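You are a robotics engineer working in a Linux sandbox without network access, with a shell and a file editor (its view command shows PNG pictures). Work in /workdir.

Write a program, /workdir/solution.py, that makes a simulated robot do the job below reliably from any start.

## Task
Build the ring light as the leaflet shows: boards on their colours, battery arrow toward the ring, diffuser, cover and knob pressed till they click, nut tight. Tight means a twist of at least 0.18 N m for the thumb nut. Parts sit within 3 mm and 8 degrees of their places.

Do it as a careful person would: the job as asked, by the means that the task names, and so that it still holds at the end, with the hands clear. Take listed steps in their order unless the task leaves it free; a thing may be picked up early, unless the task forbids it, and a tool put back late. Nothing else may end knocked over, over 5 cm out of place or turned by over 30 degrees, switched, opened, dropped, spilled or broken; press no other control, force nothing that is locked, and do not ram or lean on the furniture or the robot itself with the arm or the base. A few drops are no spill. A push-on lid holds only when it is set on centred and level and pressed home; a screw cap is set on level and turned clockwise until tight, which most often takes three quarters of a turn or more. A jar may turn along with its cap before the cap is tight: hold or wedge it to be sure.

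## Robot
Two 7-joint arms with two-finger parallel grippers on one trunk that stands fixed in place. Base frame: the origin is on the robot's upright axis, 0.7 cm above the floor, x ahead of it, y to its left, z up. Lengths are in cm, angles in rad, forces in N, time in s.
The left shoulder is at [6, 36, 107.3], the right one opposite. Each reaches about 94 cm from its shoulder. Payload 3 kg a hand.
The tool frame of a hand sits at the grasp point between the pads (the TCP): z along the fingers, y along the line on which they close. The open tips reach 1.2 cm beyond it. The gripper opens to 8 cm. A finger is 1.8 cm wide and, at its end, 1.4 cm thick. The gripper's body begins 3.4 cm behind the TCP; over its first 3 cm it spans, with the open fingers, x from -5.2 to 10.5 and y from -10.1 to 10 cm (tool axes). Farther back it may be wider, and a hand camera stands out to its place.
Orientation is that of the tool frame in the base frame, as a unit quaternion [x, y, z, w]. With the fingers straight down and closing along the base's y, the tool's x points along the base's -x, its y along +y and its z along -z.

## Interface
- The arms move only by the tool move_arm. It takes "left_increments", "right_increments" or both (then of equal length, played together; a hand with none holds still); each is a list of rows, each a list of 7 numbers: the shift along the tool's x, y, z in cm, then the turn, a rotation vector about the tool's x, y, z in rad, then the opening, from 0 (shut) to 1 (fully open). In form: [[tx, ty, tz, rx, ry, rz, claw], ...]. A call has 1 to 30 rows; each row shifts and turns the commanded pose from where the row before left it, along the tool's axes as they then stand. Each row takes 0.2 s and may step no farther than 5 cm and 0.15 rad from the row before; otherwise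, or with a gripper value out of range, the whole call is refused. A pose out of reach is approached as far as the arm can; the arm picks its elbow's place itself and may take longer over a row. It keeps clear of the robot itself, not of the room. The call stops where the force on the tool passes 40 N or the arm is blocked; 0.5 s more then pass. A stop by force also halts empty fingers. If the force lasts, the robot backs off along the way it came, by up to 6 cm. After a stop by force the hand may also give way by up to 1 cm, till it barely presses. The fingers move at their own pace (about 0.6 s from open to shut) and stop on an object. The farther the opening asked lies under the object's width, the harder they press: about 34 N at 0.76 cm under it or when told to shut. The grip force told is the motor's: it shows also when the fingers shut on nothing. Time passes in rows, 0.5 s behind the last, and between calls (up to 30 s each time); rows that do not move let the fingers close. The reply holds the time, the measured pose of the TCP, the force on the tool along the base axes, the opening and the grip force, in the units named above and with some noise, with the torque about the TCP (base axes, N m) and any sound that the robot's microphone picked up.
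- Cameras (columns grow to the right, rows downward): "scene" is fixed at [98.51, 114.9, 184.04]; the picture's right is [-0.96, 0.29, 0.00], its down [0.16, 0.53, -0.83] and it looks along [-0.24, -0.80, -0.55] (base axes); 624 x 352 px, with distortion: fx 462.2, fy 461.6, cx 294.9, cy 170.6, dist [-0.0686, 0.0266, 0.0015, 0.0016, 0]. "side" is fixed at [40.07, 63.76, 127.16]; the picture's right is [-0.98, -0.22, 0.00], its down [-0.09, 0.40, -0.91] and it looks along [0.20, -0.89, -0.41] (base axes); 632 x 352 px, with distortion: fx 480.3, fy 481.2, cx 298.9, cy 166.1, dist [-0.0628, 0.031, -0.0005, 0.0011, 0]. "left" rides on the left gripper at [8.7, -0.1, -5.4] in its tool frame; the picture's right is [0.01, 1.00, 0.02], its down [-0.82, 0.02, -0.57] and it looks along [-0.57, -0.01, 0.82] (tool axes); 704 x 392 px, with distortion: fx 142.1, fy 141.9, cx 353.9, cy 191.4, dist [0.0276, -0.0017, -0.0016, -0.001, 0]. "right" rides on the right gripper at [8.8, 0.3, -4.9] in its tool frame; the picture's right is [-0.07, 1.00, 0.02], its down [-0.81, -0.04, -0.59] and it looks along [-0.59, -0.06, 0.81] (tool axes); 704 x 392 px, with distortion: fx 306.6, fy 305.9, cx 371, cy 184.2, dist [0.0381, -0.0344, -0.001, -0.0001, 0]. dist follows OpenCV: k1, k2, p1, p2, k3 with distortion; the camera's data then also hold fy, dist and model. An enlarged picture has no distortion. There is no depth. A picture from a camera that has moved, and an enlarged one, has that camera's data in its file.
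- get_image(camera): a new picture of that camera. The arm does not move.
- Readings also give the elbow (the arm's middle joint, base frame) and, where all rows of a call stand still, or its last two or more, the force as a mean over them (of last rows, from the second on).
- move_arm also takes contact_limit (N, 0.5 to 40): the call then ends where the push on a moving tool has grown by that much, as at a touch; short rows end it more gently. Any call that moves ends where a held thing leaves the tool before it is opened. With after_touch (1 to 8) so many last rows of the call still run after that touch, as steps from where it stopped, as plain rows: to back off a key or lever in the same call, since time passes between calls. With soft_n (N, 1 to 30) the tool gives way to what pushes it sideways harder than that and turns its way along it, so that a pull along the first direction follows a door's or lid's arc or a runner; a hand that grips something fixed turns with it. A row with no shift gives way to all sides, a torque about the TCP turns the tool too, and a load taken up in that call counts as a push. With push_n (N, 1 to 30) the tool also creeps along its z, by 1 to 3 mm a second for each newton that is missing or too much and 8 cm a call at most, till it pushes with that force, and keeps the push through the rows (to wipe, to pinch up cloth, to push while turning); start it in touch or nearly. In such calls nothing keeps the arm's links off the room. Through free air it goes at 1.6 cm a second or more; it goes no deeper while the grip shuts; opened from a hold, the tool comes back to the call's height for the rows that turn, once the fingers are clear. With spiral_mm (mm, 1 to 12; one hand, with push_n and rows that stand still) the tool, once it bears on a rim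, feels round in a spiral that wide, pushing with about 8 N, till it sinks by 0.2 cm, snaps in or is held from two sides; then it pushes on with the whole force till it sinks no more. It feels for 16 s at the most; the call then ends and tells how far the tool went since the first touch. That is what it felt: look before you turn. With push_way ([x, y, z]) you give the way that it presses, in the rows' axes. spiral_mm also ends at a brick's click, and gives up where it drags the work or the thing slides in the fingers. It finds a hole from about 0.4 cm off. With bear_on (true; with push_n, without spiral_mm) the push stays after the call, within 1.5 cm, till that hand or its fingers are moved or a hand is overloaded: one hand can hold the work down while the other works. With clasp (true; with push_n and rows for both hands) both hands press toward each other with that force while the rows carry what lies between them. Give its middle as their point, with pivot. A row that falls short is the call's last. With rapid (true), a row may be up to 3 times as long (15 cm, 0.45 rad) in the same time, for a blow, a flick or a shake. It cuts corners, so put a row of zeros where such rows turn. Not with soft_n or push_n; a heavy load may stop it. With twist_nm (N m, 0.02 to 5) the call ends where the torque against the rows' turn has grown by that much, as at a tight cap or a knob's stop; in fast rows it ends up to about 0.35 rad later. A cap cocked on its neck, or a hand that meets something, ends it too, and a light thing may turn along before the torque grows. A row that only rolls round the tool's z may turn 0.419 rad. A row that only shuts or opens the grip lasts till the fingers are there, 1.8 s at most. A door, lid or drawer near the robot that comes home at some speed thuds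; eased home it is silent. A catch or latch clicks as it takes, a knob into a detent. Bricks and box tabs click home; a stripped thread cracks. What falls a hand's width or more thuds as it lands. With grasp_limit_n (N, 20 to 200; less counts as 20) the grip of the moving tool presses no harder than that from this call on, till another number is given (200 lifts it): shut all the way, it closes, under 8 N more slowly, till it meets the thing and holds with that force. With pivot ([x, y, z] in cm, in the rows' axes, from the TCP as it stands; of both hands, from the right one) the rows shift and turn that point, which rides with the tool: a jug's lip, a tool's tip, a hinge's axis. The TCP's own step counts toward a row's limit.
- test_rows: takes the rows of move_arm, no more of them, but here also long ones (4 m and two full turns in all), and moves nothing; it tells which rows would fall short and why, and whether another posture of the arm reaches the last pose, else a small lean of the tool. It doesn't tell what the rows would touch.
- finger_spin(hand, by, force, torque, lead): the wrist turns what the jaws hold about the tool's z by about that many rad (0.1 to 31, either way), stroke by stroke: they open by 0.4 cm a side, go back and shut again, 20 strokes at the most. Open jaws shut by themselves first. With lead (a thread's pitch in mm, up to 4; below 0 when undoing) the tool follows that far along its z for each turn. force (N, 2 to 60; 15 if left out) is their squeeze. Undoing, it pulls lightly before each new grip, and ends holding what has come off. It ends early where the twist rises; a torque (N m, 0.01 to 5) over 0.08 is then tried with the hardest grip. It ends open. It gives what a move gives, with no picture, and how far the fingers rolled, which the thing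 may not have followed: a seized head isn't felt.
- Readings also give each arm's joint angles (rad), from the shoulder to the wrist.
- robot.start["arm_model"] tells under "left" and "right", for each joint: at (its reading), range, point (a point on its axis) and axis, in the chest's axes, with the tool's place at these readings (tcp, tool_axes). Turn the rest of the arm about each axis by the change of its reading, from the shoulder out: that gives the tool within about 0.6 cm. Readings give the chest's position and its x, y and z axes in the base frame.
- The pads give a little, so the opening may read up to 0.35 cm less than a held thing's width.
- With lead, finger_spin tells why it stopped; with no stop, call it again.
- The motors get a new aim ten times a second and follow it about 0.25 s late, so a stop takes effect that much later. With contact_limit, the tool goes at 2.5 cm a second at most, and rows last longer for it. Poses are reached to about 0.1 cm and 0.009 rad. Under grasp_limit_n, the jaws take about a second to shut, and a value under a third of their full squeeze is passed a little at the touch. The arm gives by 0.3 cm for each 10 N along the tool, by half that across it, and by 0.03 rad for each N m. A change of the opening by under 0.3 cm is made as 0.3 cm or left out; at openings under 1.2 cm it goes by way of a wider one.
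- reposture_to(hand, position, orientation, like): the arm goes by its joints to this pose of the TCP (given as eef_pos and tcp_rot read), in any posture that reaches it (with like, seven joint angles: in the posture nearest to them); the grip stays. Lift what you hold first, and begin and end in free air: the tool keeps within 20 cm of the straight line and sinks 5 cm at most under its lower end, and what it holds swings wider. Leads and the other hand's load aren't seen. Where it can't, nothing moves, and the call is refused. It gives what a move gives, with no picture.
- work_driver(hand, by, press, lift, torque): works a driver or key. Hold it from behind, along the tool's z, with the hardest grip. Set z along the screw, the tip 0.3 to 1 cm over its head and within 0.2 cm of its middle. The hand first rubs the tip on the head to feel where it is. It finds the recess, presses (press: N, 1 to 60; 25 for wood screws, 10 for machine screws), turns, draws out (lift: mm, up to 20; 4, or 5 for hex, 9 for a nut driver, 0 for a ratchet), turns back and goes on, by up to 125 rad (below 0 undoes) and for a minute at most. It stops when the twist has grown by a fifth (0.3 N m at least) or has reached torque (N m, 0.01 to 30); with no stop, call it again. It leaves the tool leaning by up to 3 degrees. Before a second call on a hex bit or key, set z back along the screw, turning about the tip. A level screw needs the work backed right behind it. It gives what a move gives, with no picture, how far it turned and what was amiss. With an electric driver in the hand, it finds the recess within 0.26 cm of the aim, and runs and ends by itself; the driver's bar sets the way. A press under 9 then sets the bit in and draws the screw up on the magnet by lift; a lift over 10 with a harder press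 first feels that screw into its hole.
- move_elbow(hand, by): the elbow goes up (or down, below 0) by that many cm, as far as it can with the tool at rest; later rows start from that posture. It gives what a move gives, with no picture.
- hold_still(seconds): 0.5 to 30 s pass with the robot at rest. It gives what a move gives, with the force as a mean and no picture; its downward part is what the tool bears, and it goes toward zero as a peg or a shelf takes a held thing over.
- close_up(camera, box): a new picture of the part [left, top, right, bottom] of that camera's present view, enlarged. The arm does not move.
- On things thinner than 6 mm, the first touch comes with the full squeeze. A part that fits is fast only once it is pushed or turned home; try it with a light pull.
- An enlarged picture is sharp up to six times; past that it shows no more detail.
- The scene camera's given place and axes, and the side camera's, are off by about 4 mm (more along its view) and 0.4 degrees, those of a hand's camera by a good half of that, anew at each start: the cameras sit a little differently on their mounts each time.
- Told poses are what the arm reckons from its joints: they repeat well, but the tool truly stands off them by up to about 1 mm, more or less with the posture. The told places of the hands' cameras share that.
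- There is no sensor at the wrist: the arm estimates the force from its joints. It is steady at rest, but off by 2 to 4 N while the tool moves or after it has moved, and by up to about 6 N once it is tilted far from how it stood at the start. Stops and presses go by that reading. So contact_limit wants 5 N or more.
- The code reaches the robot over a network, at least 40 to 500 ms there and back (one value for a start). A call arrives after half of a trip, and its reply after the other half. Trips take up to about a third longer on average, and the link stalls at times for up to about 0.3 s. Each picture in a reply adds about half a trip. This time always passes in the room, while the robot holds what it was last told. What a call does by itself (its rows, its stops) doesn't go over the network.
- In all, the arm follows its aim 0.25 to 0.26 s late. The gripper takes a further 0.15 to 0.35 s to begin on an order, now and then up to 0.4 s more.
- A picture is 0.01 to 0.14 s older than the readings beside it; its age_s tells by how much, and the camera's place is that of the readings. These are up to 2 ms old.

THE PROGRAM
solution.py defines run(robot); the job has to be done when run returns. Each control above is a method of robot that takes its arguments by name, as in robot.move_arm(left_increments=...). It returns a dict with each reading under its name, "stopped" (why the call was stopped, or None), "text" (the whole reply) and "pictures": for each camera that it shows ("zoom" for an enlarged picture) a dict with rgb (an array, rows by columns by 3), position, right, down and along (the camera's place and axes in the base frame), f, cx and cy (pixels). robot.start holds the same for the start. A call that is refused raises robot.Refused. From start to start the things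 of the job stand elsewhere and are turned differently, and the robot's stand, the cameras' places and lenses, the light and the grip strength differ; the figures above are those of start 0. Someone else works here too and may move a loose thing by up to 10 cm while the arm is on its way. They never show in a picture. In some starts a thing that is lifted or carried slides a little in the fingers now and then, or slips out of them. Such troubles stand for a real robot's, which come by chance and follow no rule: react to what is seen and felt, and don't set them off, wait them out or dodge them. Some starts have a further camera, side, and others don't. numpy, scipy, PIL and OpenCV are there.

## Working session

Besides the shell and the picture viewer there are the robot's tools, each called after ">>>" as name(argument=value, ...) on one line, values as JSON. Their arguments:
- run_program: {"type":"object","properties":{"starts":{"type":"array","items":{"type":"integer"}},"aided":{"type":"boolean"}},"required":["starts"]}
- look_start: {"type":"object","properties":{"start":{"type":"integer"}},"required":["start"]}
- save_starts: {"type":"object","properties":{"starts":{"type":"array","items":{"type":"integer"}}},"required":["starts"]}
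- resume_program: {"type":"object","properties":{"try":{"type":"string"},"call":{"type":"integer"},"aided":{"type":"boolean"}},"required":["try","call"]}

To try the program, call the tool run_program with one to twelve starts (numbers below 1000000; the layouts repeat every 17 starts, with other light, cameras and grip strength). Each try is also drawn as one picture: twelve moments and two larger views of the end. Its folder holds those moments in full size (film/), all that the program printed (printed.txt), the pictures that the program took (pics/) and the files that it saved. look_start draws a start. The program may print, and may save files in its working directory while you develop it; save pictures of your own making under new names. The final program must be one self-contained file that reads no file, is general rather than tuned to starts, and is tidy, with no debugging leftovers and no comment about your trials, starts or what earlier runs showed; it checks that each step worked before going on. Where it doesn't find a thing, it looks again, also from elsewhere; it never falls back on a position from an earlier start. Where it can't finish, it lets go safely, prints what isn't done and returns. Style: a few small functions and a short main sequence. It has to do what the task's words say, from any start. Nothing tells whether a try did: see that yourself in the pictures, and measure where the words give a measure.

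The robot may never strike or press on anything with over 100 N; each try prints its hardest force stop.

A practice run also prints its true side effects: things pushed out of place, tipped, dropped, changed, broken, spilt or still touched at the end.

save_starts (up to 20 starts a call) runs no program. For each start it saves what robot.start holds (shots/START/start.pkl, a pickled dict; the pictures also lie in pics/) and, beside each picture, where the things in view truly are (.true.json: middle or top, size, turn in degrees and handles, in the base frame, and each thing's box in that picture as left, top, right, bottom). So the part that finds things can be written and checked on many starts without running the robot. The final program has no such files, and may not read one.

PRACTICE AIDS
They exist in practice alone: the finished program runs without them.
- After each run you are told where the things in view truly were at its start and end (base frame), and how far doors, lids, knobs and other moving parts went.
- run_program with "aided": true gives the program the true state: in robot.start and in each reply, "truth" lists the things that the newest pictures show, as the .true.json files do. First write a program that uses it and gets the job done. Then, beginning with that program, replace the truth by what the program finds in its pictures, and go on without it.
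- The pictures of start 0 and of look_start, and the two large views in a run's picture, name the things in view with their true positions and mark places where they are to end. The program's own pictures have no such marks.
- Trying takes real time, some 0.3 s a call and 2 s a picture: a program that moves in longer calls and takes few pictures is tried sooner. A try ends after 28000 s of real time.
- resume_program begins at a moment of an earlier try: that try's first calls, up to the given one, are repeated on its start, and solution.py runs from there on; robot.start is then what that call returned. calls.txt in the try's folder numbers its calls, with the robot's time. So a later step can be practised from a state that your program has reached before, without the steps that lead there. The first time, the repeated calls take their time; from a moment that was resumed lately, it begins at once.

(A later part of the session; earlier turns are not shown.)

```bash
cd /workdir && cat src/a_shapes.py src/b_view.py src/c_arm.py
```

```text
"""Builds the ring light with the right arm and its hand camera.

Every part is found by its colours, measured by fitting its edges in a close-up, carried to
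its seat on the housing, measured again in the fingers, set in by touch and then checked.
Lengths are in cm and poses are 4x4 matrices in the base frame.
"""
import copy
import itertools
import re
from collections import namedtuple
from contextlib import suppress
from dataclasses import dataclass

import cv2
import numpy as np
from scipy import ndimage
from scipy.optimize import least_squares
from scipy.spatial.transform import Rotation

inv, norm = np.linalg.inv, np.linalg.norm


class Trouble(Exception):
    """A step did not go as planned."""


# ---------------------------------------------------------------- geometry

def frame(x=0.0, y=0.0, z=0.0, yaw=0.0):
    """A level pose, turned by yaw degrees."""
    return motion([x, y, z, 0, 0, np.radians(yaw)])


def motion(step):
    """The pose (or poses) given by a shift and a rotation vector."""
    step = np.asarray(step, float)
    pose = np.zeros(step.shape[:-1] + (4, 4))
    pose[..., :3, :3] = Rotation.from_rotvec(step[..., 3:]).as_matrix()
    pose[..., :3, 3], pose[..., 3, 3] = step[..., :3], 1
    return pose


def step_of(pose):
    """The inverse of motion."""
    return np.r_[pose[:3, 3], Rotation.from_matrix(pose[:3, :3]).as_rotvec()]


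def apply(pose, points):
    return np.asarray(points, float) @ pose[:3, :3].T + pose[:3, 3]


def sized(pose, scale):
    """The pose of a part that is scale times as large as its shape."""
    return pose @ np.diag([scale, scale, scale, 1])


def rigid(pose):
    return sized(pose, 1 / norm(pose[:3, 0]))


def levelled(pose):
    return frame(*pose[:3, 3], yaw_of(pose))


def raised(pose, height):
    return frame(z=height) @ pose


def distance(pose, other):
    return norm((pose - other)[:3, 3])


def yaw_of(pose):
    return np.degrees(np.arctan2(pose[1, 0], pose[0, 0]))


def tilt_of(pose):
    return np.degrees(np.arccos(np.clip(rigid(pose)[2, 2], -1, 1)))


def roll_of(pose):
    """The quarter turn about its x axis (in degrees) that a pose is nearest to."""
    return 90 * round(np.degrees(np.arctan2(pose[2, 1], pose[2, 2])) / 90)


def wrap(angle, period=360):
    return (angle + period / 2) % period - period / 2


def rect(width, depth, x=0.0, y=0.0):
    return np.array([[-1, -1], [1, -1], [1, 1], [-1, 1]]) * [width / 2, depth / 2] + [x, y]


def arc(radius, x=0.0, y=0.0, start=0, end=357):
    angle = np.radians(np.linspace(start, end, abs(end - start) // 3 + 1))
    return radius * np.c_[np.cos(angle), np.sin(angle)] + [x, y]


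def turned(outline, angle):
    return outline @ frame(yaw=angle)[:2, :2].T


def trace(line, spacing):
    """Evenly spaced points along a line of corners, each with a point just ahead of it."""
    way = np.r_[0, np.cumsum(norm(np.diff(line, axis=0), axis=1))]
    count = 4 * int(np.ceil(way[-1] / spacing / 4))
    at = (np.arange(count) + 0.5) * way[-1] / count
    return np.transpose([np.interp(at + lead, way, axis) for lead in (0, 0.01) for axis in line.T])


# ---------------------------------------------------------------- the kit, at its nominal size

class Shape:
    """A solid made of layers: (outline, height, colour, heights at which it shows an edge)."""
    CELL = 0.025

    def __init__(self, *layers, spacing=0.2):
        corners = np.vstack([layer[0] for layer in layers])
        self.low, self.high = corners.min(0), corners.max(0)
        self.top = max(layer[1] for layer in layers)
        self.radius = norm(corners, axis=1).max()
        self.colour = layers[0][2]
        size = self.cell(self.high)[::-1] + 3
        self.heights, self.colours = np.zeros(size, np.float32), np.zeros(size, np.uint8)
        edges = []
        for outline, height, colour, levels in layers:
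            cv2.fillPoly(self.heights, [self.cell(outline)], height)
            cv2.fillPoly(self.colours, [self.cell(outline)], colour)
            lines = [np.insert([*outline, outline[0]], 2, z, axis=1) for z in levels]
            if len(outline) == 4 and len(levels) == 2:
                lines += list(np.stack(lines, 1)[:4])
            for line in lines:
                trust = (0.3 if colour in (BLACK, MAT) else 1) * (1 if line[:, 2].max() > 0.1 else 0.3)
                edges.append(np.insert(trace(line, spacing), 6, trust, axis=1))
        self.heights = cv2.erode(self.heights, np.ones((3, 3)))
        edges = np.vstack(edges or [np.zeros((0, 7))])
        self.points, self.ahead, self.trust = edges[:, :3], edges[:, 3:6], edges[:, 6]

    def cell(self, xy):
        return np.round((xy - self.low) / self.CELL).astype(np.int32) + 2

    def read(self, grid, xy):
        at = np.clip(self.cell(xy), 0, np.array(grid.shape[::-1]) - 1)
        return grid[at[..., 1], at[..., 0]]

    def grid(self, stride=1):
        """The points of the top side, at every stride-th cell."""
        heights = self.heights[::stride, ::stride]
        cells = np.dstack(np.indices(heights.shape)[::-1]) * stride - 2
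        return np.dstack([cells * self.CELL + self.low, heights])

    def box(self, margin):
        """The corners of a box around it."""
        return list(itertools.product(*zip([*self.low - margin, 0], [*self.high + margin, self.top])))

    def surface(self, stride):
        points = self.grid(stride)
        return points[points[..., 2] > 0]

    def laid(self, pose, height, turn, roll):
        """Its pose when laid down at a height, turned, and rolled about its x axis from upright."""
        x, y, _ = apply(pose, [0, 0, self.top / 2])
        place = sized(frame(x, y, height, yaw_of(pose) + turn), norm(pose[:3, 0]))
        stance = motion([0, 0, 0, np.radians(roll), 0, 0]) @ frame(z=-self.top / 2)
        return place @ raised(stance, -apply(stance, self.box(0))[:, 2].min())

    def joined(self, other, pose, snug):
        """This solid with another one on it. Only a snug one's edges tell where both are."""
        both, xy = copy.copy(self), apply(inv(pose), self.grid())[..., :2]
        heights = other.read(other.heights, xy)
        both.heights = np.where(heights > 0, heights + np.float32(pose[2, 3]), self.heights)
        both.colours = np.where(heights > 0, other.read(other.colours, xy), self.colours)
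        both.top = both.heights.max()
        if snug:
            both.points = np.vstack([self.points, apply(pose, other.points)])
            both.ahead = np.vstack([self.ahead, apply(pose, other.ahead)])
            both.trust = np.r_[self.trust, other.trust]
        return both

    def meets(self, points):
        """Whether any of the points (in its frame) lies in this solid or close over or under it."""
        heights, z = self.read(self.heights, points[:, :2]), points[:, 2]
        return ((heights > 0) & (z > -0.15) & (z < heights + 0.15)).any()

    def hides(self, points, eye):
        """Which of the points lie behind this solid, seen from the eye (all in its frame)."""
        rays = eye - points
        rise = np.where(abs(rays[:, 2]) < 1e-6, 1e-6, rays[:, 2])
        ends = np.sort(np.clip((np.array([[0], [self.top]]) - points[:, 2]) / rise, 0, 1), 0)
        way = ends[0] + (ends[1] - ends[0]) * np.linspace(0.04, 1, 40)[:, None] ** 1.5
        probe = points + way[..., None] * rays
        z = probe[..., 2]
        return ((z > 0.06) & (z < self.read(self.heights, probe[..., :2]) - 0.01)).any(0)


MAT, BLACK, GREY, YELLOW, BLUE, PINK = range(6)
POCKET, TRAY, SHAFT, FLOOR, HUB = 8.5, 15.3, 21.2, 1.0, 1.4
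ARROW = np.array([[-1.17, 0], [-0.45, -0.74], [-0.45, 0.74]])


def housing_shape():
    window = np.vstack([arc(6.4, start=10, end=170), arc(1.78, start=142, end=38)])
    body = np.vstack([arc(10.6, start=14, end=346), [[23.12, -2.5], [23.12, 2.5]]])
    return Shape(
        (body, FLOOR, BLACK, [0.1, FLOOR]),
        (arc(10.3), 1.87, BLACK, [1.87]), (arc(10.08), FLOOR, BLACK, []),
        (arc(6.95), 1.87, BLACK, []), (arc(6.72), FLOOR, BLACK, [1.87]),
        *[(side * window, 0, MAT, [0.1, FLOOR]) for side in (1, -1)],
        (arc(1.78), HUB, BLACK, [HUB]), (rect(1, 1), 2.1, BLACK, []), (arc(0.3), 3.2, GREY, []),
        *[(turned(arc(0.8, POCKET), a), FLOOR, YELLOW if a % 180 else BLUE, [FLOOR])
          for a in range(0, 360, 90)],
        (rect(6.66, 4.22, TRAY), 1.95, BLACK, [1.95]), (rect(6.14, 3.76, TRAY), FLOOR, BLACK, []),
        *[(rect(1.2, 0.8, 13.03, y), FLOOR, YELLOW, [1.02]) for y in (-0.8, 0.8)],
        (arc(0.9, SHAFT), HUB, GREY, [HUB]), (arc(0.3, SHAFT), 2.4, GREY, []),
        spacing=0.3)


def board_shape(colour):
    plate = np.vstack([arc(9.92, start=-43, end=43), arc(7.08, start=43, end=-43)])
    lamps = [turned(rect(0.5, 0.5, r), side * a)
             for r in (7.8, 9.2) for a in (14, 22, 30, 38) for side in (1, -1)]
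    return Shape((plate - [POCKET, 0], 0.3, colour, [0.3]),
                 *[(lamp - [POCKET, 0], 0.3, GREY, [0.35]) for lamp in lamps],
                 (rect(1.37, 1.77), 1.68, GREY, [0.31, 1.68]), spacing=0.26)


def battery_shape():
    label = [ARROW, rect(2.3, 1.46, 1.28), rect(1.4, 1.03, 1.01)]
    return Shape((rect(5.9, 3.5), 2.05, GREY, [0, 2.05]),
                 *[(rect(1.3, 0.88, -2.17, y), 2.05, YELLOW, [2.11]) for y in (-0.79, 0.79)],
                 *[(mark, 2.05, GREY, [2.11]) for mark in label], spacing=0.15)


def cradle_shape():
    return Shape((rect(9.16, 2.78), 0.78, PINK, [0, 0.78]), (rect(1.06, 1.06), 0, PINK, [0.8]),
                 *[(rect(0.3, 2.5, x), 3.7, BLACK, []) for x in (-3.9, 3.9)],
                 *[(rect(0.56, 2.76, x), 3.96, PINK, [0.8, 3.96]) for x in (-4.29, 4.29)],
                 spacing=0.12)


def cap_shape(radius, height, colour):
    return Shape((arc(radius), height - 0.1, colour, [0.05, height - 0.1]),
                 (arc(radius - 0.1), height, colour, [height]), spacing=0.08)


def mark_shape(outline, height, mark, level=-0.01):
    """A part of which only the mark that tells its faces apart shows: a print, or its mouth."""
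    return Shape((outline, height, GREY, []), (mark, height, GREY, [level]), spacing=0.05)


HOUSING = housing_shape()
BOARDS = {colour: board_shape(colour) for colour in (YELLOW, BLUE)}
DIFFUSER = Shape((arc(10.6), 2.08, GREY, []), (arc(10.47), 2.2, GREY, [2.2]),
                 (arc(6.51), 2.08, GREY, [2.2]), (arc(6.4), 0, MAT, []))
BATTERY = battery_shape()
COVER = Shape((rect(7.17, 4.77), 2.48, BLACK, [0, 2.48]), spacing=0.12)
CRADLE = cradle_shape()
NUT = cap_shape(1.3, 1.5, YELLOW)
KNOB = cap_shape(1.1, 1.6, GREY)
MARKS = {BATTERY: mark_shape(rect(5.9, 3.5), 2.05, ARROW, 2.11),
         COVER: mark_shape(rect(7.17, 4.77), 2.48, rect(6.76, 4.36)),
         NUT: mark_shape(arc(1.3), 1.5, arc(0.33)), KNOB: mark_shape(arc(1.1), 1.6, arc(0.33))}
LEAFLET = Shape((rect(2.5, 40.3, 1.25), 0.2, GREY, []), (rect(0, 38), 0.2, GREY, [0.25]))
EASEL = Shape(*[(rect(0.5, 43, x + 0.25), 1.4 * x + 0.7, GREY, []) for x in np.arange(0, 19, 0.4)])
PALM = Shape((rect(5.2, 20), 4, GREY, []))
FINGER = Shape((np.array([[-0.1, 1.3], [1.55, 1.3], [1.55, -0.6], [2.8, -2.4], [2.8, -4],
                          [1.0, -4], [0.8, -0.8], [-0.1, -0.8]]), 2.0, BLACK, []))


# ---------------------------------------------------------------- measuring by edges

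Fit = namedtuple("Fit", "pose quality matches")
Match = namedtuple("Match", "view points normals targets weights")


class View:
    """An undistorted picture with its camera's pose, and the solids that stand in its way.

    The edges of the solids in the foreground are blanked out.
    """

    def __init__(self, picture, mount, blockers=(), foreground=()):
        self.pose = camera_pose(picture) @ mount
        self.focal = picture["f"]
        self.centre = np.array([picture["cx"], picture["cy"]]) - 0.5
        self.blockers = list(blockers)
        self.rgb = cv2.GaussianBlur(np.float32(picture["rgb"]), (0, 0), 1.1)
        self.size = np.array(self.rgb.shape[1::-1])
        light = np.sqrt(cv2.blur(self.rgb.mean(2), (7, 7)) + 10)[..., None]
        gx, gy = (cv2.Sobel(self.rgb, -1, *order) / 8 / light for order in ((1, 0), (0, 1)))
        self.tensor = np.dstack([(gx * gx).sum(2), (gx * gy).sum(2), (gy * gy).sum(2)])
        self.clear = np.ones(self.rgb.shape[:2], bool)
        for solid, place in foreground:
            self.clear &= ~self.silhouette(solid, place)
        self.tensor[~self.clear] = 0
        self.edges = [edge_strength(self.tensor, np.cos(a), np.sin(a))
                      for a in np.float32(np.arange(12) * np.pi / 12)]

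    def project(self, points):
        local = apply(inv(self.pose), points)
        return self.centre + self.focal * local[..., :2] / np.maximum(local[..., 2:], 0.1)

    def silhouette(self, solid, place):
        """The pixels that a near solid covers, and a margin around them."""
        rays = (np.dstack(np.indices(self.size[::-1])[::-1])[2::4, 2::4] - self.centre) / self.focal
        camera, covered = inv(place) @ self.pose, False
        ways = np.insert(rays, 2, 1, axis=2) @ camera[:3, :3].T
        for height in np.arange(0.01, solid.top, 0.1):
            points = camera[:3, 3] + ways * (height - camera[2, 3]) / np.minimum(ways[..., 2:], -1e-3)
            covered |= solid.read(solid.heights, points[..., :2]) > height
        return cv2.resize(cv2.dilate(np.uint8(covered), np.ones((5, 5))), self.size) > 0

    def shown(self, shape, pose):
        """The numbers of the shape's edge points that are in sight."""
        points = apply(pose, shape.points)
        pixels = self.project(points)
        seen = ((pixels > 3) & (pixels < self.size - 4)).all(-1)
        seen[seen] = self.clear[tuple(pixels[seen].astype(int).T[::-1])]
        for solid, place in self.blockers + [(shape, pose)]:
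            back = inv(place)
            seen[seen] = ~solid.hides(apply(back, points[seen]), apply(back, self.pose[:3, 3]))
        return np.flatnonzero(seen)

    def outline(self, shape, poses, chosen):
        """Pixels and unit normals of the chosen edge points, at each of the poses."""
        axes, origin = np.swapaxes(poses[:, :3, :3], 1, 2), poses[:, None, :3, 3]
        pixels = self.project(shape.points[chosen] @ axes + origin)
        along = self.project(shape.ahead[chosen] @ axes + origin) - pixels
        return pixels, along[..., ::-1] * [1, -1] / (norm(along, axis=-1, keepdims=True) + 1e-9)

    def cover(self, shape, poses, chosen, reach):
        """How well the chosen points find edges within reach pixels, at each of the poses."""
        spread = np.ones((2 * int(reach / 2) + 1,) * 2)
        maps = np.array([cv2.blur(cv2.dilate(m, spread), spread.shape) for m in self.edges])
        pixels, normals = self.outline(shape, poses, chosen)
        u, v = np.moveaxis(np.clip(np.round(pixels).astype(int), 0, self.size - 1), -1, 0)
        kind = np.round(np.arctan2(normals[..., 1], normals[..., 0]) * 12 / np.pi).astype(int)
        return maps[kind % 12, v, u] @ np.sqrt(shape.trust[chosen])

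    def nearest_edges(self, pixels, normals, reach):
< truncated lines 341-376 >
...aced, span):
    """The step within span at which the shape's edges best cover those of the pictures."""
    random, free = np.random.default_rng(0), np.count_nonzero(span)
    best, limit, travel = np.zeros((1, 6)), span, np.inf
    while free and travel > 4:
        steps = np.resize(best, (100 * free ** 2, 6))
        steps = np.vstack([best, steps + span * random.uniform(-1, 1, steps.shape)])
        steps = np.clip(steps, -limit, limit)
        scores, travel = np.zeros(len(steps)), 0
        for view, chosen in in_sight(views, shape, placed(best[0])):
            chosen = random.permutation(chosen)[:160]
            pixels = view.outline(shape, placed(best[0] + np.eye(7, 6) * span), chosen)[0]
            travel = norm(pixels - pixels[-1], axis=2).mean(1).max()
            scores += view.cover(shape, placed(steps), chosen, travel * free / 14)
        best, span = steps[np.argsort(-scores)[:4 * free]], span * (0.2 + 0.07 * free)
    return best[0]


def fit(views, shape, pose, axes, span, slack=0.0):
    """Fits the shape's edges to the pictures.

    It may shift along and turn about the axes by span and, in the last fine steps, by slack.
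    """
    def placed(steps):
        return axes @ motion(steps) @ inv(axes) @ pose

    step = search(views, shape, placed, np.array(span, float))
    prior = np.diag(1 / (np.maximum(span, slack) + 1e-6) ** 2)
    sights = in_sight(views, shape, placed(step))
    for width in (2.5, 2, 1.5, 1.2, 1, 1, 1):
        poses = placed(step + 1e-4 * np.eye(7, 6))
        stiffness, pull, matches, found, sought = prior, -prior @ step, [], 0, 1e-6
        for view, chosen in sights:
            points, trust = shape.points[chosen], shape.trust[chosen]
            pixels, normals = view.outline(shape, poses, chosen)
            slopes = ((pixels[:-1] - pixels[-1]) * normals[-1]).sum(2) / 1e-4
            pixels, normals = pixels[-1], normals[-1]
            depth = norm(apply(poses[-1], points) - view.pose[:3, 3], axis=1)
            blur = np.hypot(0.9, 0.022 * view.focal / depth)
            shift, merit, strength = view.nearest_edges(pixels, normals, width * blur)
            weights = trust * merit * strength / blur ** 2
            stiffness, pull = stiffness + slopes * weights @ slopes.T, pull + slopes * weights @ shift
            found, sought = found + trust @ np.minimum(merit / 0.4, 1), sought + trust.sum()
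            matches.append(Match(view, points, normals, pixels + shift[:, None] * normals, weights))
        step = step + np.linalg.solve(stiffness, pull)
    return Fit(placed(step), found / sought, matches)


def adjust(matches, pose):
    """The pose and size of a thing that lies at a known height, and the change of the camera's
    mount, that make the matches of several views agree."""
    def result(x):
        place = sized(pose @ frame(*x[:2], yaw=x[2]), 1 + x[3])
        return place, motion(x[4:] * np.repeat([0.3, 0.005], 3))

    def misses(x):
        place, mount = result(x)
        parts = [3 * x[4:]]
        for view, points, normals, targets, weights in matches:
            pixels = view.project(apply(view.pose @ inv(view.pose @ mount) @ place, points))
            parts.append(((pixels - targets) * normals).sum(1) * np.sqrt(weights))
        return np.concatenate(parts)

    return result(least_squares(misses, np.zeros(10)).x)


# ---------------------------------------------------------------- finding by colour

CORNER, EXTENT, CELL = np.array([35.0, -85.0]), np.array([80.0, 125.0]), 0.25
CHART = CORNER + CELL * np.dstack(np.indices((EXTENT / CELL).astype(int)))


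def charted(chart, points):
    """What a chart holds at the points."""
    return ndimage.map_coordinates(chart, ((points[..., :2] - CORNER) / CELL).T, order=0).T


def overhead(view, height):
    """The picture laid flat at a height: redness, blueness and brightness as logarithms.

    Places outside the picture, and in its lower part where the fingers are, are masked.
    """
    pixels = view.project(np.insert(CHART, 2, height, axis=2))
    limit = np.minimum(view.size - 2, view.centre + view.focal * np.array([9, 0.28]))
    unseen = ((pixels < 1) | (pixels > limit)).any(2)
    red, green, blue = np.moveaxis(np.log(sample(view.rgb, pixels) + 4), 2, 0)
    return np.ma.array([red - green, blue - green, np.maximum(red, green)], mask=[unseen] * 3)


def usual_tint(views, height, where=True):
    """The median redness, blueness and brightness of some places."""
    return np.median(np.hstack([shades.data[:, where & ~shades.mask[0]]
                                for shades in (overhead(view, height) for view in views)]), 1)


def likeness(views, height, colour, tint):
    """How much (0 to 1) each place shows the colour, given the mat's tint."""
    maps = []
    for view in views:
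        shades = overhead(view, height)
        mat = (np.hypot(shades[0] - tint[0], shades[1] - tint[1]) < 0.09).filled(False)
        ground = np.median(shades.data[:, mat], 1) if mat.sum() > 200 else tint
        red, blue, light = shades - ground[:, None, None]
        lit = np.clip((light + 1.1) / 0.4, 0, 1)
        maps.append(np.clip({MAT: (0.12 - np.hypot(red, blue)) / 0.05 * lit,
                             BLACK: (-light - 0.4) / 0.5,
                             GREY: np.minimum((red + blue - 0.07) / 0.12,
                                              (0.17 - abs(red - 0.12)) / 0.07).clip(0, 1) * lit,
                             YELLOW: (-blue - 0.15) / 0.3,
                             BLUE: (blue - red - 0.2) / 0.3,
                             PINK: np.minimum((red - 0.25) / 0.15, blue / 0.15)}[colour], 0, 1))
    return np.float32(np.ma.mean(np.ma.array(maps), 0).filled(0))


def work_level(views):
    """The height at which the pictures, laid flat, agree best."""
    def agreement(height):
        details = []
        for shades in (overhead(view, height) for view in views):
            inner = cv2.erode(np.uint8(~shades.mask[2]), np.ones((17, 17)))
            fine, coarse = (cv2.GaussianBlur(shades.data[2], (0, 0), s) for s in (1, 3))
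            details.append(inner * np.tanh(8 * (fine - coarse)))
        return sum((a * b).sum() for a, b in itertools.combinations(details, 2))

    return max(views[0].pose[2, 3] - np.arange(28, 56, 0.7), key=agreement)


def candidates(chart, shape, scale, turns, count):
    """(score, x, y, yaw) of the places where a chart of likeness best shows the shape."""
    reach = int((shape.radius * scale + 1.5) / CELL)
    offsets = (np.dstack(np.indices((2 * reach + 1,) * 2)) - reach) * CELL / scale
    scores = []
    for turn in turns:
        inside = np.float32(shape.read(shape.colours, turned(offsets, -turn)) == shape.colour)
        around = cv2.dilate(inside, cv2.getStructuringElement(cv2.MORPH_ELLIPSE, (11, 11))) - inside
        scores.append(cv2.filter2D(chart, -1, inside / inside.sum() - around / around.sum()))
    best, turn = np.max(scores, 0), np.argmax(scores, 0)
    peaks = np.argwhere((best == ndimage.maximum_filter(best, 13)) & (best > 0.12))
    found = [(best[i, j], *CHART[i, j], turns[turn[i, j]]) for i, j in peaks]
    return sorted(found, reverse=True)[:count]



# ---------------------------------------------------------------- the arm

OPEN, TIP = 8.0, 1.2


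def hand(x, y, z, yaw, pitch=0.0):
    """A tool pose with the fingers down, leaning by pitch degrees toward the camera's side."""
    return frame(x, y, z, yaw) @ motion([0, 0, 0, 0, np.radians(180 + pitch), 0])


def on_tips(pitch):
    """The tool pose at which the fingertips of a leaning hand stand on the origin."""
    lean = np.radians(pitch)
    return hand(0.5 * np.sin(lean), 0, TIP * np.cos(lean) + 0.9 * abs(np.sin(lean)), 0, pitch)


def hand_solids(tool, width):
    """The palm and both fingers as solids with their poses."""
    fingers = [[[0, 0, 1, -1], [side, 0, 0, side * width / 2], [0, 1, 0, 0], [0, 0, 0, 1]]
               for side in (1, -1)]
    return [(PALM, tool @ frame(z=-7.1))] + [(FINGER, tool @ finger) for finger in fingers]


def box_points(low, high, spacing):
    axes = [np.linspace(a, b, int((b - a) / spacing) + 2) for a, b in zip(low, high)]
    points = np.array(list(itertools.product(*axes)))
    return points[((points == low) | (points == high)).any(1)]


BODY = np.vstack([box_points([-2.6, -10.5, -4.5], [2.6, 10.5, -3.25], 0.7),
                  box_points([-5.5, -2.1, -7.5], [10.9, 2.1, -3.25], 0.7),
                  box_points([-3.6, -10.6, -9], [3.6, 10.6, -4.5], 2),
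                  box_points([-6, -6, -28], [6, 6, -9], 4)])
PAD = np.vstack([box_points([-0.92, 0, -0.6], [0.92, 1.42, 1.22], 0.4),
                 box_points([-1.05, 1, -3.4], [1.05, 2.75, -2], 0.6)])


def hand_points(opening):
    """Points on the outside of the hand, in the tool's frame."""
    pad = PAD + [0, opening / 2, 0]
    return np.vstack([BODY, pad, pad * [1, -1, 1]])


class Arm:
    """One arm. It keeps the last reading, and the pose and opening that it was last told."""

    def __init__(self, robot, side):
        self.robot, self.side, self.reading = robot, side, robot.start
        self.shoulder = np.add(robot.start["chest position"],
                               robot.start["arm_model"][side]["point"][1])
        self.lens = robot.start["pictures"][side]
        self.camera = inv(self.pose) @ camera_pose(self.lens)
        self.aim, self.opening, self.clicked = self.pose, OPEN, False
        self.unloaded = self.read("ft_force")

    def call(self, control, **arguments):
        try:
            return getattr(self.robot, control)(**arguments)
        except self.robot.Refused as refusal:
            self.aim = self.pose
            raise Trouble(refusal) from refusal

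    def read(self, name):
        return np.array(self.reading[f"{self.side}_{name}"])

    @property
    def pose(self):
        return motion([*self.read("eef_pos"), *Rotation.from_quat(self.read("tcp_rot")).as_rotvec()])

    @property
    def width(self):
        return self.read("gripper_width")

    def bearing(self, pose):
        x, y, _ = pose[:3, 3] - self.shoulder
        return np.degrees(np.arctan2(y, x))

    def twist(self, pose):
        """How many degrees the wrist stands from the middle of its range at this pose."""
        return wrap(np.degrees(np.arctan2(-pose[0, 1], pose[1, 1])) - self.bearing(pose) - 45)

    def stretch(self, pose):
        """How far the wrist is from the shoulder at this pose."""
        x, y, z = (self.shoulder - pose[:3, 3]) @ pose[:3, :3]
        return np.hypot(np.hypot(x, y) - 8.8, z + 20.7)

    def strain(self, pose):
        """How near a pose is to the arm's limits; infinite beyond them."""
        stretch, twist = self.stretch(pose), abs(self.twist(pose))
        if stretch > 70.8 or twist > 156:
            return np.inf
        return max(0, stretch - 67) / 2 + (twist / 140) ** 4

    def line(self, start, goal, stride):
        """Poses from start to goal, turning the way that the wrist allows."""
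        ends = []
        for pose in (start, goal):
            level = [*pose[:3, 3], self.twist(pose) + self.bearing(pose) + 45]
            ends.append(np.r_[level, step_of(inv(hand(*level)) @ pose)])
        way = ends[1] - ends[0]
        turn = np.radians(abs(way[3])) + norm(way[7:])
        count = int(max(norm(way[:3]) / stride, turn / min(0.14, stride))) + 1
        return [hand(*at[:4]) @ motion(at[4:]) for at in np.linspace(*ends, count + 1)[1:]]

    def path(self, goals, stride):
        """Poses from where it was last told to be through all the goals."""
        poses = [self.aim]
        for goal in goals:
            poses += self.line(poses[-1], goal, stride)
        return poses

    def move(self, *goals, stride=4.0, **options):
        """Goes through the goals in straight lines; tells why it stopped early, if it did."""
        poses = self.path(goals, stride)
        rows = [[*step_of(inv(a) @ b).tolist(), self.opening / OPEN]
                for a, b in zip(poses, poses[1:])]
        for first in range(0, len(rows), 30):
            options[f"{self.side}_increments"] = rows[first:first + 30]
            self.reading = self.call("move_arm", **options)
            for sound in re.findall("snap|click|pop", self.reading["text"].partition("heard:")[2]):
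                self.clicked = sound != "pop"
            if self.reading["stopped"]:
                self.aim = self.pose
                return self.reading["stopped"]
        self.aim = poses[-1]
        return None

    def reach(self, *goals, **options):
        """A move through free air, which has to arrive."""
        stopped, miss = self.move(*goals, **options), distance(goals[-1], self.pose)
        if miss > 0.3:
            self.aim = self.pose
        if stopped or miss > 1:
            raise Trouble(stopped or "the arm fell short")

    def shift(self, way, **options):
        return self.move(frame(*way) @ self.aim, **options)

    def settle(self, goal, point=(0, 0, 0)):
        """Brings a point of the tool exactly to where the goal has it, against joint friction."""
        self.reach(goal, stride=1.5)
        for _ in range(5):
            miss = apply(goal, point) - apply(self.pose, point)
            if norm(miss * [1, 1, 0.3]) < 0.035:
                break
            self.shift(0.7 * miss)

    def bear(self, force):
        """Creeps up or down till it presses with this force, giving way to the sides."""
        for _ in range(20):
            load = self.read("ft_force") - self.unloaded - [0, 0, force]
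            sideways = load[:2] - np.clip(load[:2], -3, 3)
            if abs(load[2]) < 1.5 or self.shift([*0.01 * sideways, 0.035 * max(load[2], -8)]):
                break

    def touch_down(self, force):
        """Comes down from just above something till it presses on it with this force."""
        self.shift([0, 0, -0.25])
        self.unloaded = self.read("ft_force")
        self.bear(force)

    def ease(self):
        """Takes the load off the tool where it stands."""
        for _ in range(4):
            load = self.read("ft_force") - self.unloaded
            if load[2] > 2:
                self.shift(load * [0.01, 0.01, 0.035])
        self.aim = self.pose

    def grip(self, opening):
        self.opening = float(np.clip(opening, 0, OPEN))
        self.move(self.aim)

    def picture(self, points):
        """A close-up of the region that holds the points, as far as the camera sees it."""
        local = apply(inv(self.pose @ self.camera), points)
        rays = local[:, :2] / np.maximum(local[:, 2:], 0.5)
        lens, size = self.lens, np.array(self.lens["rgb"].shape[1::-1])
        pixels = np.clip(rays, [-1.1, -0.65], [1.1, 0.95]) * lens["f"] + [lens["cx"], lens["cy"]]
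        low = np.clip(pixels.min(0), 0, size - 40)
        box = [int(edge) for edge in (*low, *np.clip(pixels.max(0), low + 30, size))]
        return self.call("close_up", camera=self.side, box=box)["pictures"]["zoom"]
```

```bash
cd /workdir && cat src/d_parts.py src/e_find.py
```

```text
# ---------------------------------------------------------------- what is known of the work place

# A way to hold a part: the pose of the fingertips in its frame, its width there, and how poor a
# hold it is. One of MAKESHIFT or more serves only to bring the part to a better place.
Hold = namedtuple("Hold", "tips width cost")
ROUND, MAKESHIFT = 15, 5


@dataclass(eq=False)
class Part:
    name: str
    shape: Shape
    seats: list = ()     # its places in the housing's frame
    holds: list = ()
    axles: list = ()     # holds along its x axis, by which to roll it upright
    period: int = 360    # the turn after which it looks the same
    entry: float = 1.0   # how far above its seat it can first meet the housing
    rest: float = 0.1    # how far above its seat it may stand once it is set in
    fasten: object = None
    pose: np.ndarray = None

    def leeway(self, shift, rise, tilt, turn, tipped=False):
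        """A span for fitting it; an upright round part has no turn to find."""
        return [shift, shift, rise, tilt, tilt, turn if tipped or self.period > ROUND else 0]


class Bench:
    """The working arm, the things in front of it, and what it holds."""

    def __init__(self, robot, parts):
        self.arm, self.mount = Arm(robot, "right"), np.eye(4)
        self.housing, self.easel, self.loose = Part("housing", HOUSING), Part("easel", EASEL), parts
        self.built = {}  # the seat of each part that is in
        self.level, self.scale, self.counter = 0.0, 1.0, np.inf
        self.mat, self.tint = np.ones(CHART.shape[:2], bool), None
        self.held = self.taken_from = None
        self.grip = self.seen_grip = None  # the held part's pose in the hand: true, and as it looks

    def attach(self, part, number):
        """Counts the part to the housing, in its seat of this number."""
        self.loose.remove(part)
        self.built[part] = part.seats.pop(number)
        self.reshape()

    def detach(self, part):
        """Counts the part as loose again."""
        self.loose.insert(0, part)
        part.seats.append(self.built.pop(part))
        part.pose = self.housing.pose @ part.seats[-1]
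        self.reshape()

    def reshape(self):
        shape = HOUSING
        for part, seat in self.built.items():
            shape = shape.joined(part.shape, seat, part.shape in (DIFFUSER, COVER))
        self.housing.shape = shape

    def solids(self, but=None):
        if self.held:
            self.held.pose = self.arm.pose @ self.grip
        return [(part.shape, part.pose) for part in [self.housing, self.easel, *self.loose]
                if part is not but and part.pose is not None]

    def look(self, points, part=None):
        """A view of the points, in which everything but the part may be in the way."""
        blockers = hand_solids(self.arm.pose, self.arm.width) + (self.solids(part) if part else [])
        load = [(self.held.shape, self.held.pose)] if self.held not in (None, part) else []
        return View(self.arm.picture(points), self.mount, blockers, load)


class Relief:
    """The height of all that stands on and beside the bench, widened by a margin."""
    CELL = 0.1

    def __init__(self, bench, margin, but=None):
        floor = min(bench.level, but.pose[2, 3]) if but and but.pose is not None else bench.level
        self.heights = np.full((EXTENT / self.CELL).astype(int), floor, np.float32)
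        self.heights[:, self.cell(np.array([0, bench.counter]))[1] + 1:] += 30
        for shape, pose in bench.solids(but):
            points = apply(pose, shape.surface(3))
            np.maximum.at(self.heights, self.cell(points), np.float32(points[:, 2]))
        brush = cv2.getStructuringElement(cv2.MORPH_ELLIPSE, (2 * round(margin / self.CELL) + 1,) * 2)
        self.heights = cv2.dilate(self.heights, brush)

    def cell(self, points):
        at = np.clip((points[..., :2] - CORNER) / self.CELL, 0, np.array(self.heights.shape) - 1)
        return at[..., 0].astype(int), at[..., 1].astype(int)

    def height(self, points):
        return self.heights[self.cell(points)]

    def gap(self, pose, points):
        points = apply(pose, points)
        return (points[:, 2] - self.height(points)).min()


def travel(bench, goal):
    """Goes to a goal on a low way that keeps the hand and its load clear of everything."""
    arm, relief, stride = bench.arm, Relief(bench, 1.0, bench.held), 1.5 if bench.held else 4
    cloud = np.vstack([hand_points(arm.width), hand_points(arm.opening)])
    if bench.held:
        top = bench.held.shape.surface(16)
        cloud = np.vstack([cloud, apply(bench.grip, top), apply(bench.grip, top * [1, 1, 0])])

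    def route(radius):
        ways = [(pose[:3, 3] - arm.shoulder)[:2] for pose in (arm.aim, goal)]
        inward = [frame(*way * min(0, radius / norm(way) - 1)) for way in ways]
        path = np.array(arm.path([inward[0] @ arm.aim, inward[1] @ goal, goal], 0.8 * stride))
        lowest = np.array([pose[2, 3] + max(2, 0.7 * stride) - relief.gap(pose, cloud) for pose in path])
        apart = abs(np.subtract(*np.indices((len(path),) * 2)))
        lowest = (lowest - 0.8 * np.maximum(apart - 1, 0)).max(1)
        path[:, 2, 3] = lowest if bench.held else np.maximum(lowest, path[:, 2, 3])
        return len(path) + 3 * path[:, 2, 3].max() + 50 * max(71, *map(arm.stretch, path)), path

    path = min(map(route, (99, 74, 66, 58)), key=lambda option: option[0])[1]
    for leg in (path[:1], path[1:], [goal]):
        if not np.allclose(arm.aim, leg[-1]):
            arm.reach(*leg, stride=stride)


# ---------------------------------------------------------------- finding and measuring the things

SURE = 0.5
STANDS = (0, -18, 12)
SLIDES = np.outer([0, 0.1, 0.3, 0.9], [1, 0.3, 1, 0, 0.3, 0])


def survey(bench, stand):
    """Wide pictures of the whole work place, from stations turned about the shoulder by stand."""
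    arm, views = bench.arm, []
    arm.opening = OPEN
    for bearing, pitch in ((-12, 14), (28, 14), (32, 0), (10, 0), (-14, 0)):
        travel(bench, frame(*arm.shoulder, stand + bearing) @ hand(60 - 0.3 * pitch, 0, 5, 0, pitch))
        views.append(bench.look(apply(arm.pose @ arm.camera, [[-0.8, -0.6, 1], [0.8, 0.3, 1]])))
    return views


def look_from(bench, part, pose, yaw, pitch=0, aside=0):
    """A view of the part at this pose, with the hand turned and, as near as it can, leaning so."""
    arm, relief = bench.arm, Relief(bench, 1.0)
    corners = apply(pose, part.shape.box(2))
    away = 15 + 0.38 * norm(corners[0] - corners[-1])
    arm.opening = OPEN
    for lean in sorted(range(-45, 61, 3), key=lambda lean: abs(lean - pitch)):
        tool = hand(0, 0, 0, yaw, lean)
        target = apply(tool @ arm.camera, [aside, -0.14 * away, away])
        tool = frame(*corners.mean(0) - target) @ tool
        if arm.strain(tool) < np.inf and relief.gap(tool, hand_points(OPEN)) > 1:
            travel(bench, tool)
            return [bench.look(corners, part)]
    return []


def best_fit(views, shape, poses, span):
    fits = [fit(views, shape, pose, levelled(pose), span) for pose in poses]
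    return max(fits, key=lambda found: found.quality, default=Fit(None, 0, []))


def sightings(bench, views, part, lifts=(0,)):
    """Poses at which the views show the part's colour and outline, the likeliest first."""
    shape, found, poses = part.shape, [], []
    face = np.median(shape.heights[shape.colours == shape.colour]) * bench.scale
    heights = (0.2 * face, face) if shape is COVER else (face,)
    claimed = Relief(bench, 0).height(CHART) > bench.level + 9
    claimed |= norm(CHART - bench.arm.shoulder[:2], axis=2) > 98
    for other, pose in bench.solids(part):
        places = apply(inv(pose), np.insert(CHART, 2, pose[2, 3], axis=2))[..., :2]
        claimed |= other.read(other.colours, places) == shape.colour
    for lift in lifts:
        chart = np.min([likeness(views, bench.level + lift + height, shape.colour, bench.tint)
                        for height in heights], 0)
        chart[ndimage.binary_dilation(claimed, iterations=2)] = 0
        chart[~bench.mat] *= 0.6
        found += [(score, x, y, bench.level + lift, yaw) for score, x, y, yaw in
                  candidates(chart, shape, bench.scale, range(0, part.period, 5), 4)]
    for _, *place in sorted(found, reverse=True):
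        if all(norm(pose[:2, 3] - place[:2]) > 2 for pose in poses):
            poses.append(sized(frame(*place), bench.scale))
    return poses


def glimpse(views, part, guess):
    """The part's best fit near a guess, in wide views."""
    return best_fit(views, part.shape, [guess], part.leeway(1, 0.4, 0, 0.15))


def take_stock(bench, views):
    """Notes where the loose parts lie, as far as wide views tell."""
    for part in bench.loose:
        if part.pose is None or glimpse(views, part, part.pose).quality < SURE:
            fits = (glimpse(views, part, guess) for guess in sightings(bench, views, part))
            part.pose = next((found.pose for found in fits if found.quality > 0.8 * SURE), part.pose)


def recognise(views, part, guess, ground):
    """The part's best fit: lying as guessed or, if clearly better, turned, aslant or tipped over."""
    def lying(height, turns, rolls):
        return [shape.laid(guess, height, turn, roll) for turn in turns for roll in rolls]

    def better(found, starts, leeway, lead=0.06):
        if not 0.15 < found.quality < 0.91 - lead:
            return found
        other = best_fit(views, shape, starts, part.leeway(*leeway, roll_of(starts[0])))
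        return other if other.quality > found.quality + lead else found

    shape, roll = part.shape, roll_of(guess)
    foot = apply(guess, shape.box(0))[:, 2].min()
    ends = lying(foot, (0, 180) if shape is BATTERY else [0], [roll])
    found = best_fit(views, shape, ends, part.leeway(1, 0.4, 0, 0.15, roll))
    if part.holds:
        found = better(found, lying(foot, range(0, part.period, 30), [0]), (1.8, 0.4, 0, 0.3))
        found = better(found, [found.pose, guess, *ends[1:]], (1.2, 1.2, 0.4, 0.25))
    if part.axles:
        tipped = lying(ground, range(0, 360, 30), (90, 180, 270) if shape is BATTERY else [90])
        found = better(found, tipped, (1.8, 0.4, 0, 0.3), 0.15)
    return better(found, [found.pose], (1, 1, 0.4, 0.25)) if roll_of(found.pose) else found


def right_way_round(views, shape, pose):
    """Of the poses that give the same outline, the one that agrees best with the part's mark."""
    def evidence(pose):
        found = best_fit(views, MARKS[shape], [pose], [0.05, 0.05, 0, 0, 0, 0])
        return (found.quality - 1.25 * SURE) * len(found.matches)

    faces = pose, pose @ motion([0, 0, shape.top, np.pi, 0, 0])
    return max((face @ frame(yaw=turn) for face in faces for turn in (0, 180)), key=evidence)


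def examine(bench, part, guess):
    """Measures the part from two sides; tells if it is there."""
    shape, relief = part.shape, Relief(bench, 0, part)
    views = [view for turn in (-40, 45)
             for view in look_from(bench, part, guess, bench.arm.bearing(guess) + turn)]
    ground = np.median(relief.height(apply(guess, shape.points)))
    pose, quality, _ = recognise(views, part, guess, ground)
    points = apply(pose, shape.points)
    sunk = np.mean(relief.height(points) > points[:, 2] + 0.4)
    if quality < 1.15 * SURE or (sunk > 0.25 and part is not bench.housing):
        return False
    if shape in MARKS:
        for turn in (-90, 90) if roll_of(pose) % 180 else ():
            views += look_from(bench, part, pose, yaw_of(pose) + turn, -12)
        pose = right_way_round(views, shape, pose)
    flat = shape.laid(pose, bench.level, 0, roll_of(pose))
    part.pose = flat if abs(apply(flat - pose, shape.box(0))).max() < 0.35 else pose
    return True


def locate(bench, part):
    """Measures the part where it was last; failing that, looks for it from several stands."""
    if part.pose is not None and examine(bench, part, part.pose):
        return
    for stand in STANDS:
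        views = survey(bench, stand)
        take_stock(bench, views)
        guesses = sightings(bench, views, part, (0, 1.1, 2.2, 3.3))
        guesses[1:] = sorted(guesses[1:], key=lambda guess: -glimpse(views, part, guess).quality)
        if any(examine(bench, part, guess) for guess in guesses[:4]):
            return
    raise Trouble(f"the {part.name} is not to be seen")


def least_shift(view, shape, pose, axes, spans):
    """The fit within the first span, or within a later and wider one if that is clearly better."""
    best = Fit(pose, 0, [])
    for span in spans:
        found = fit([view], shape, pose, axes, span)
        best = found if found.quality > best.quality + 0.15 else best
    return best


def track(bench, part, views, spot=None):
    """Adds a close view of the part (or of a spot on it) to the views, and refines its pose."""
    axes = levelled(part.pose if spot is None else part.pose @ spot)
    around = apply(part.pose, part.shape.box(1.2) if spot is None else 1.05 * part.shape.points)
    if spot is not None:
        around = around[norm(around - axes[:3, 3], axis=1) < 12 * bench.scale]
    views.append(bench.look(around, part))
    spans = np.outer([0.1, 0.4, 1.2], part.leeway(1, 0, 0, 0.07))
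    found = least_shift(views[-1], part.shape, part.pose, axes, spans)
    if found.quality < (0.55 if bench.held else 0.9) * SURE:
        raise Trouble(f"the {part.name} is no longer where it was")
    part.pose = fit(views, part.shape, found.pose, axes, spans[0]).pose


def check_grip(bench):
    """Makes sure that the part is still held, and measures how far it has slid."""
    arm, part = bench.arm, bench.held
    before = arm.pose @ bench.seen_grip
    view = bench.look(apply(before, part.shape.box(1.5)), part)
    found = least_shift(view, part.shape, before, arm.pose, SLIDES)
    if found.quality < SURE or arm.width < 0.4:
        raise Trouble(f"the {part.name} has slipped")
    slide = inv(arm.pose) @ found.pose @ inv(bench.seen_grip)
    bench.grip, bench.seen_grip = slide @ bench.grip, slide @ bench.seen_grip


def find_housing(bench, views):
    """Finds the bench's level, and the housing and its size, in wide views."""
    bench.level = work_level(views) - 0.6
    bench.tint = usual_tint(views, bench.level)
    guesses = [sized(guess, scale) for guess in sightings(bench, views, bench.housing)[:2]
               for scale in np.arange(0.9, 1.11, 0.025)]
    found = best_fit(views, HOUSING, guesses, bench.housing.leeway(1.2, 1, 0, 0.08))
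    if found.quality < 0.7 * SURE:
        raise Trouble("the housing is not to be seen")
    bench.housing.pose = found.pose


def find_surroundings(bench, views):
    """Finds the mat, the leaflet that leans at its back and the counter on its left."""
    radius = norm(CHART - bench.housing.pose[:2, 3], axis=2)
    bench.tint = usual_tint(views, bench.level, abs(abs(radius - POCKET) - 4.5) < 1)
    green, paper = (likeness(views, bench.level, colour, bench.tint) for colour in (MAT, GREY))
    patches = ndimage.label(ndimage.binary_opening(green > 0.6, iterations=2))[0]
    bare = patches == np.bincount(patches[patches > 0]).argmax()
    corners = cv2.boxPoints(cv2.minAreaRect(cv2.findNonZero(np.uint8(bare))))
    bench.mat = cv2.fillPoly(np.uint8(bare), [np.int32(corners)], 1) > 0
    bench.counter = CHART[bare][:, 1].max() + 3.5
    border = paper * ~bare * np.roll(bare, 10, axis=0)
    feet = [frame(x, y, bench.level, yaw)
            for _, x, y, yaw in candidates(border, LEAFLET, 1, range(-30, 31), 1)]
    bench.easel.pose = best_fit(views, LEAFLET, feet, [1, 0, 0, 0, 0, 0.03]).pose


def feel_level(bench):
    """Touches the mat inside the ring with the shut fingers, to learn its exact height."""
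    arm, housing = bench.arm, bench.housing
    tools = [rigid(housing.pose @ frame(0, y)) @ hand(0, 0, TIP + 2, yaw)
             for y in (-4.1, 4.1) for yaw in (90, 270)]
    arm.opening = 0
    travel(bench, min(tools, key=lambda tool: arm.strain(tool) + arm.stretch(tool)))
    arm.touch_down(6)
    bench.level = housing.pose[2, 3] = arm.pose[2, 3] - TIP
    arm.ease()
    arm.shift([0, 0, 4.5], stride=1)


def calibrate(bench):
    """Looks at the housing from all round to learn its size and how the camera truly sits."""
    housing = bench.housing
    views = [view for stand in ((0, 0, 14), (0, 0, -14), (-80, 12, 0), (90, 12, 8), (180, 42, 0))
             for view in look_from(bench, housing, housing.pose, *stand)]
    for reach in (1, 0.2, 0.1):
        span, slack = housing.leeway(reach, reach, 0, reach / 25), housing.leeway(1, 1, 0.02, 0.04)
        fits = [fit([view], HOUSING, housing.pose, rigid(housing.pose), span, slack) for view in views]
        if sum(found.quality > SURE for found in fits) < 3:
            raise Trouble("the housing is no longer where it was")
        housing.pose, change = adjust(sum((found.matches for found in fits), []), housing.pose)
        bench.mount = bench.mount @ change
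        for view in views:
            view.pose = view.pose @ change
    bench.level, bench.scale = housing.pose[2, 3], norm(housing.pose[:3, 0])
    return views


def read_pockets(bench, views):
    """Gives the boards of each colour the two pockets whose dots show it."""
    pockets = [frame(yaw=turn) @ frame(POCKET, 0, FLOOR) for turn in range(0, 360, 90)]
    for colour, shape in BOARDS.items():
        chart = likeness(views, bench.level + FLOOR, colour, bench.tint)
        pockets.sort(key=lambda pocket: chart[
            norm(CHART - (bench.housing.pose @ pocket)[:2, 3], axis=2) < 0.6].mean())
        free = pockets[2:]
        for part in bench.loose:
            if part.shape is shape:
                part.seats = free


def set_up(bench):
    for stand in STANDS:
        with suppress(Trouble):
            bench.mount = np.eye(4)
            views = survey(bench, stand)
            find_housing(bench, views)
            find_surroundings(bench, views)
            feel_level(bench)
            read_pockets(bench, calibrate(bench))
            for view in views:
                view.pose = view.pose @ bench.mount
            take_stock(bench, views)
            return
    raise Trouble("the housing is not to be seen")
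```

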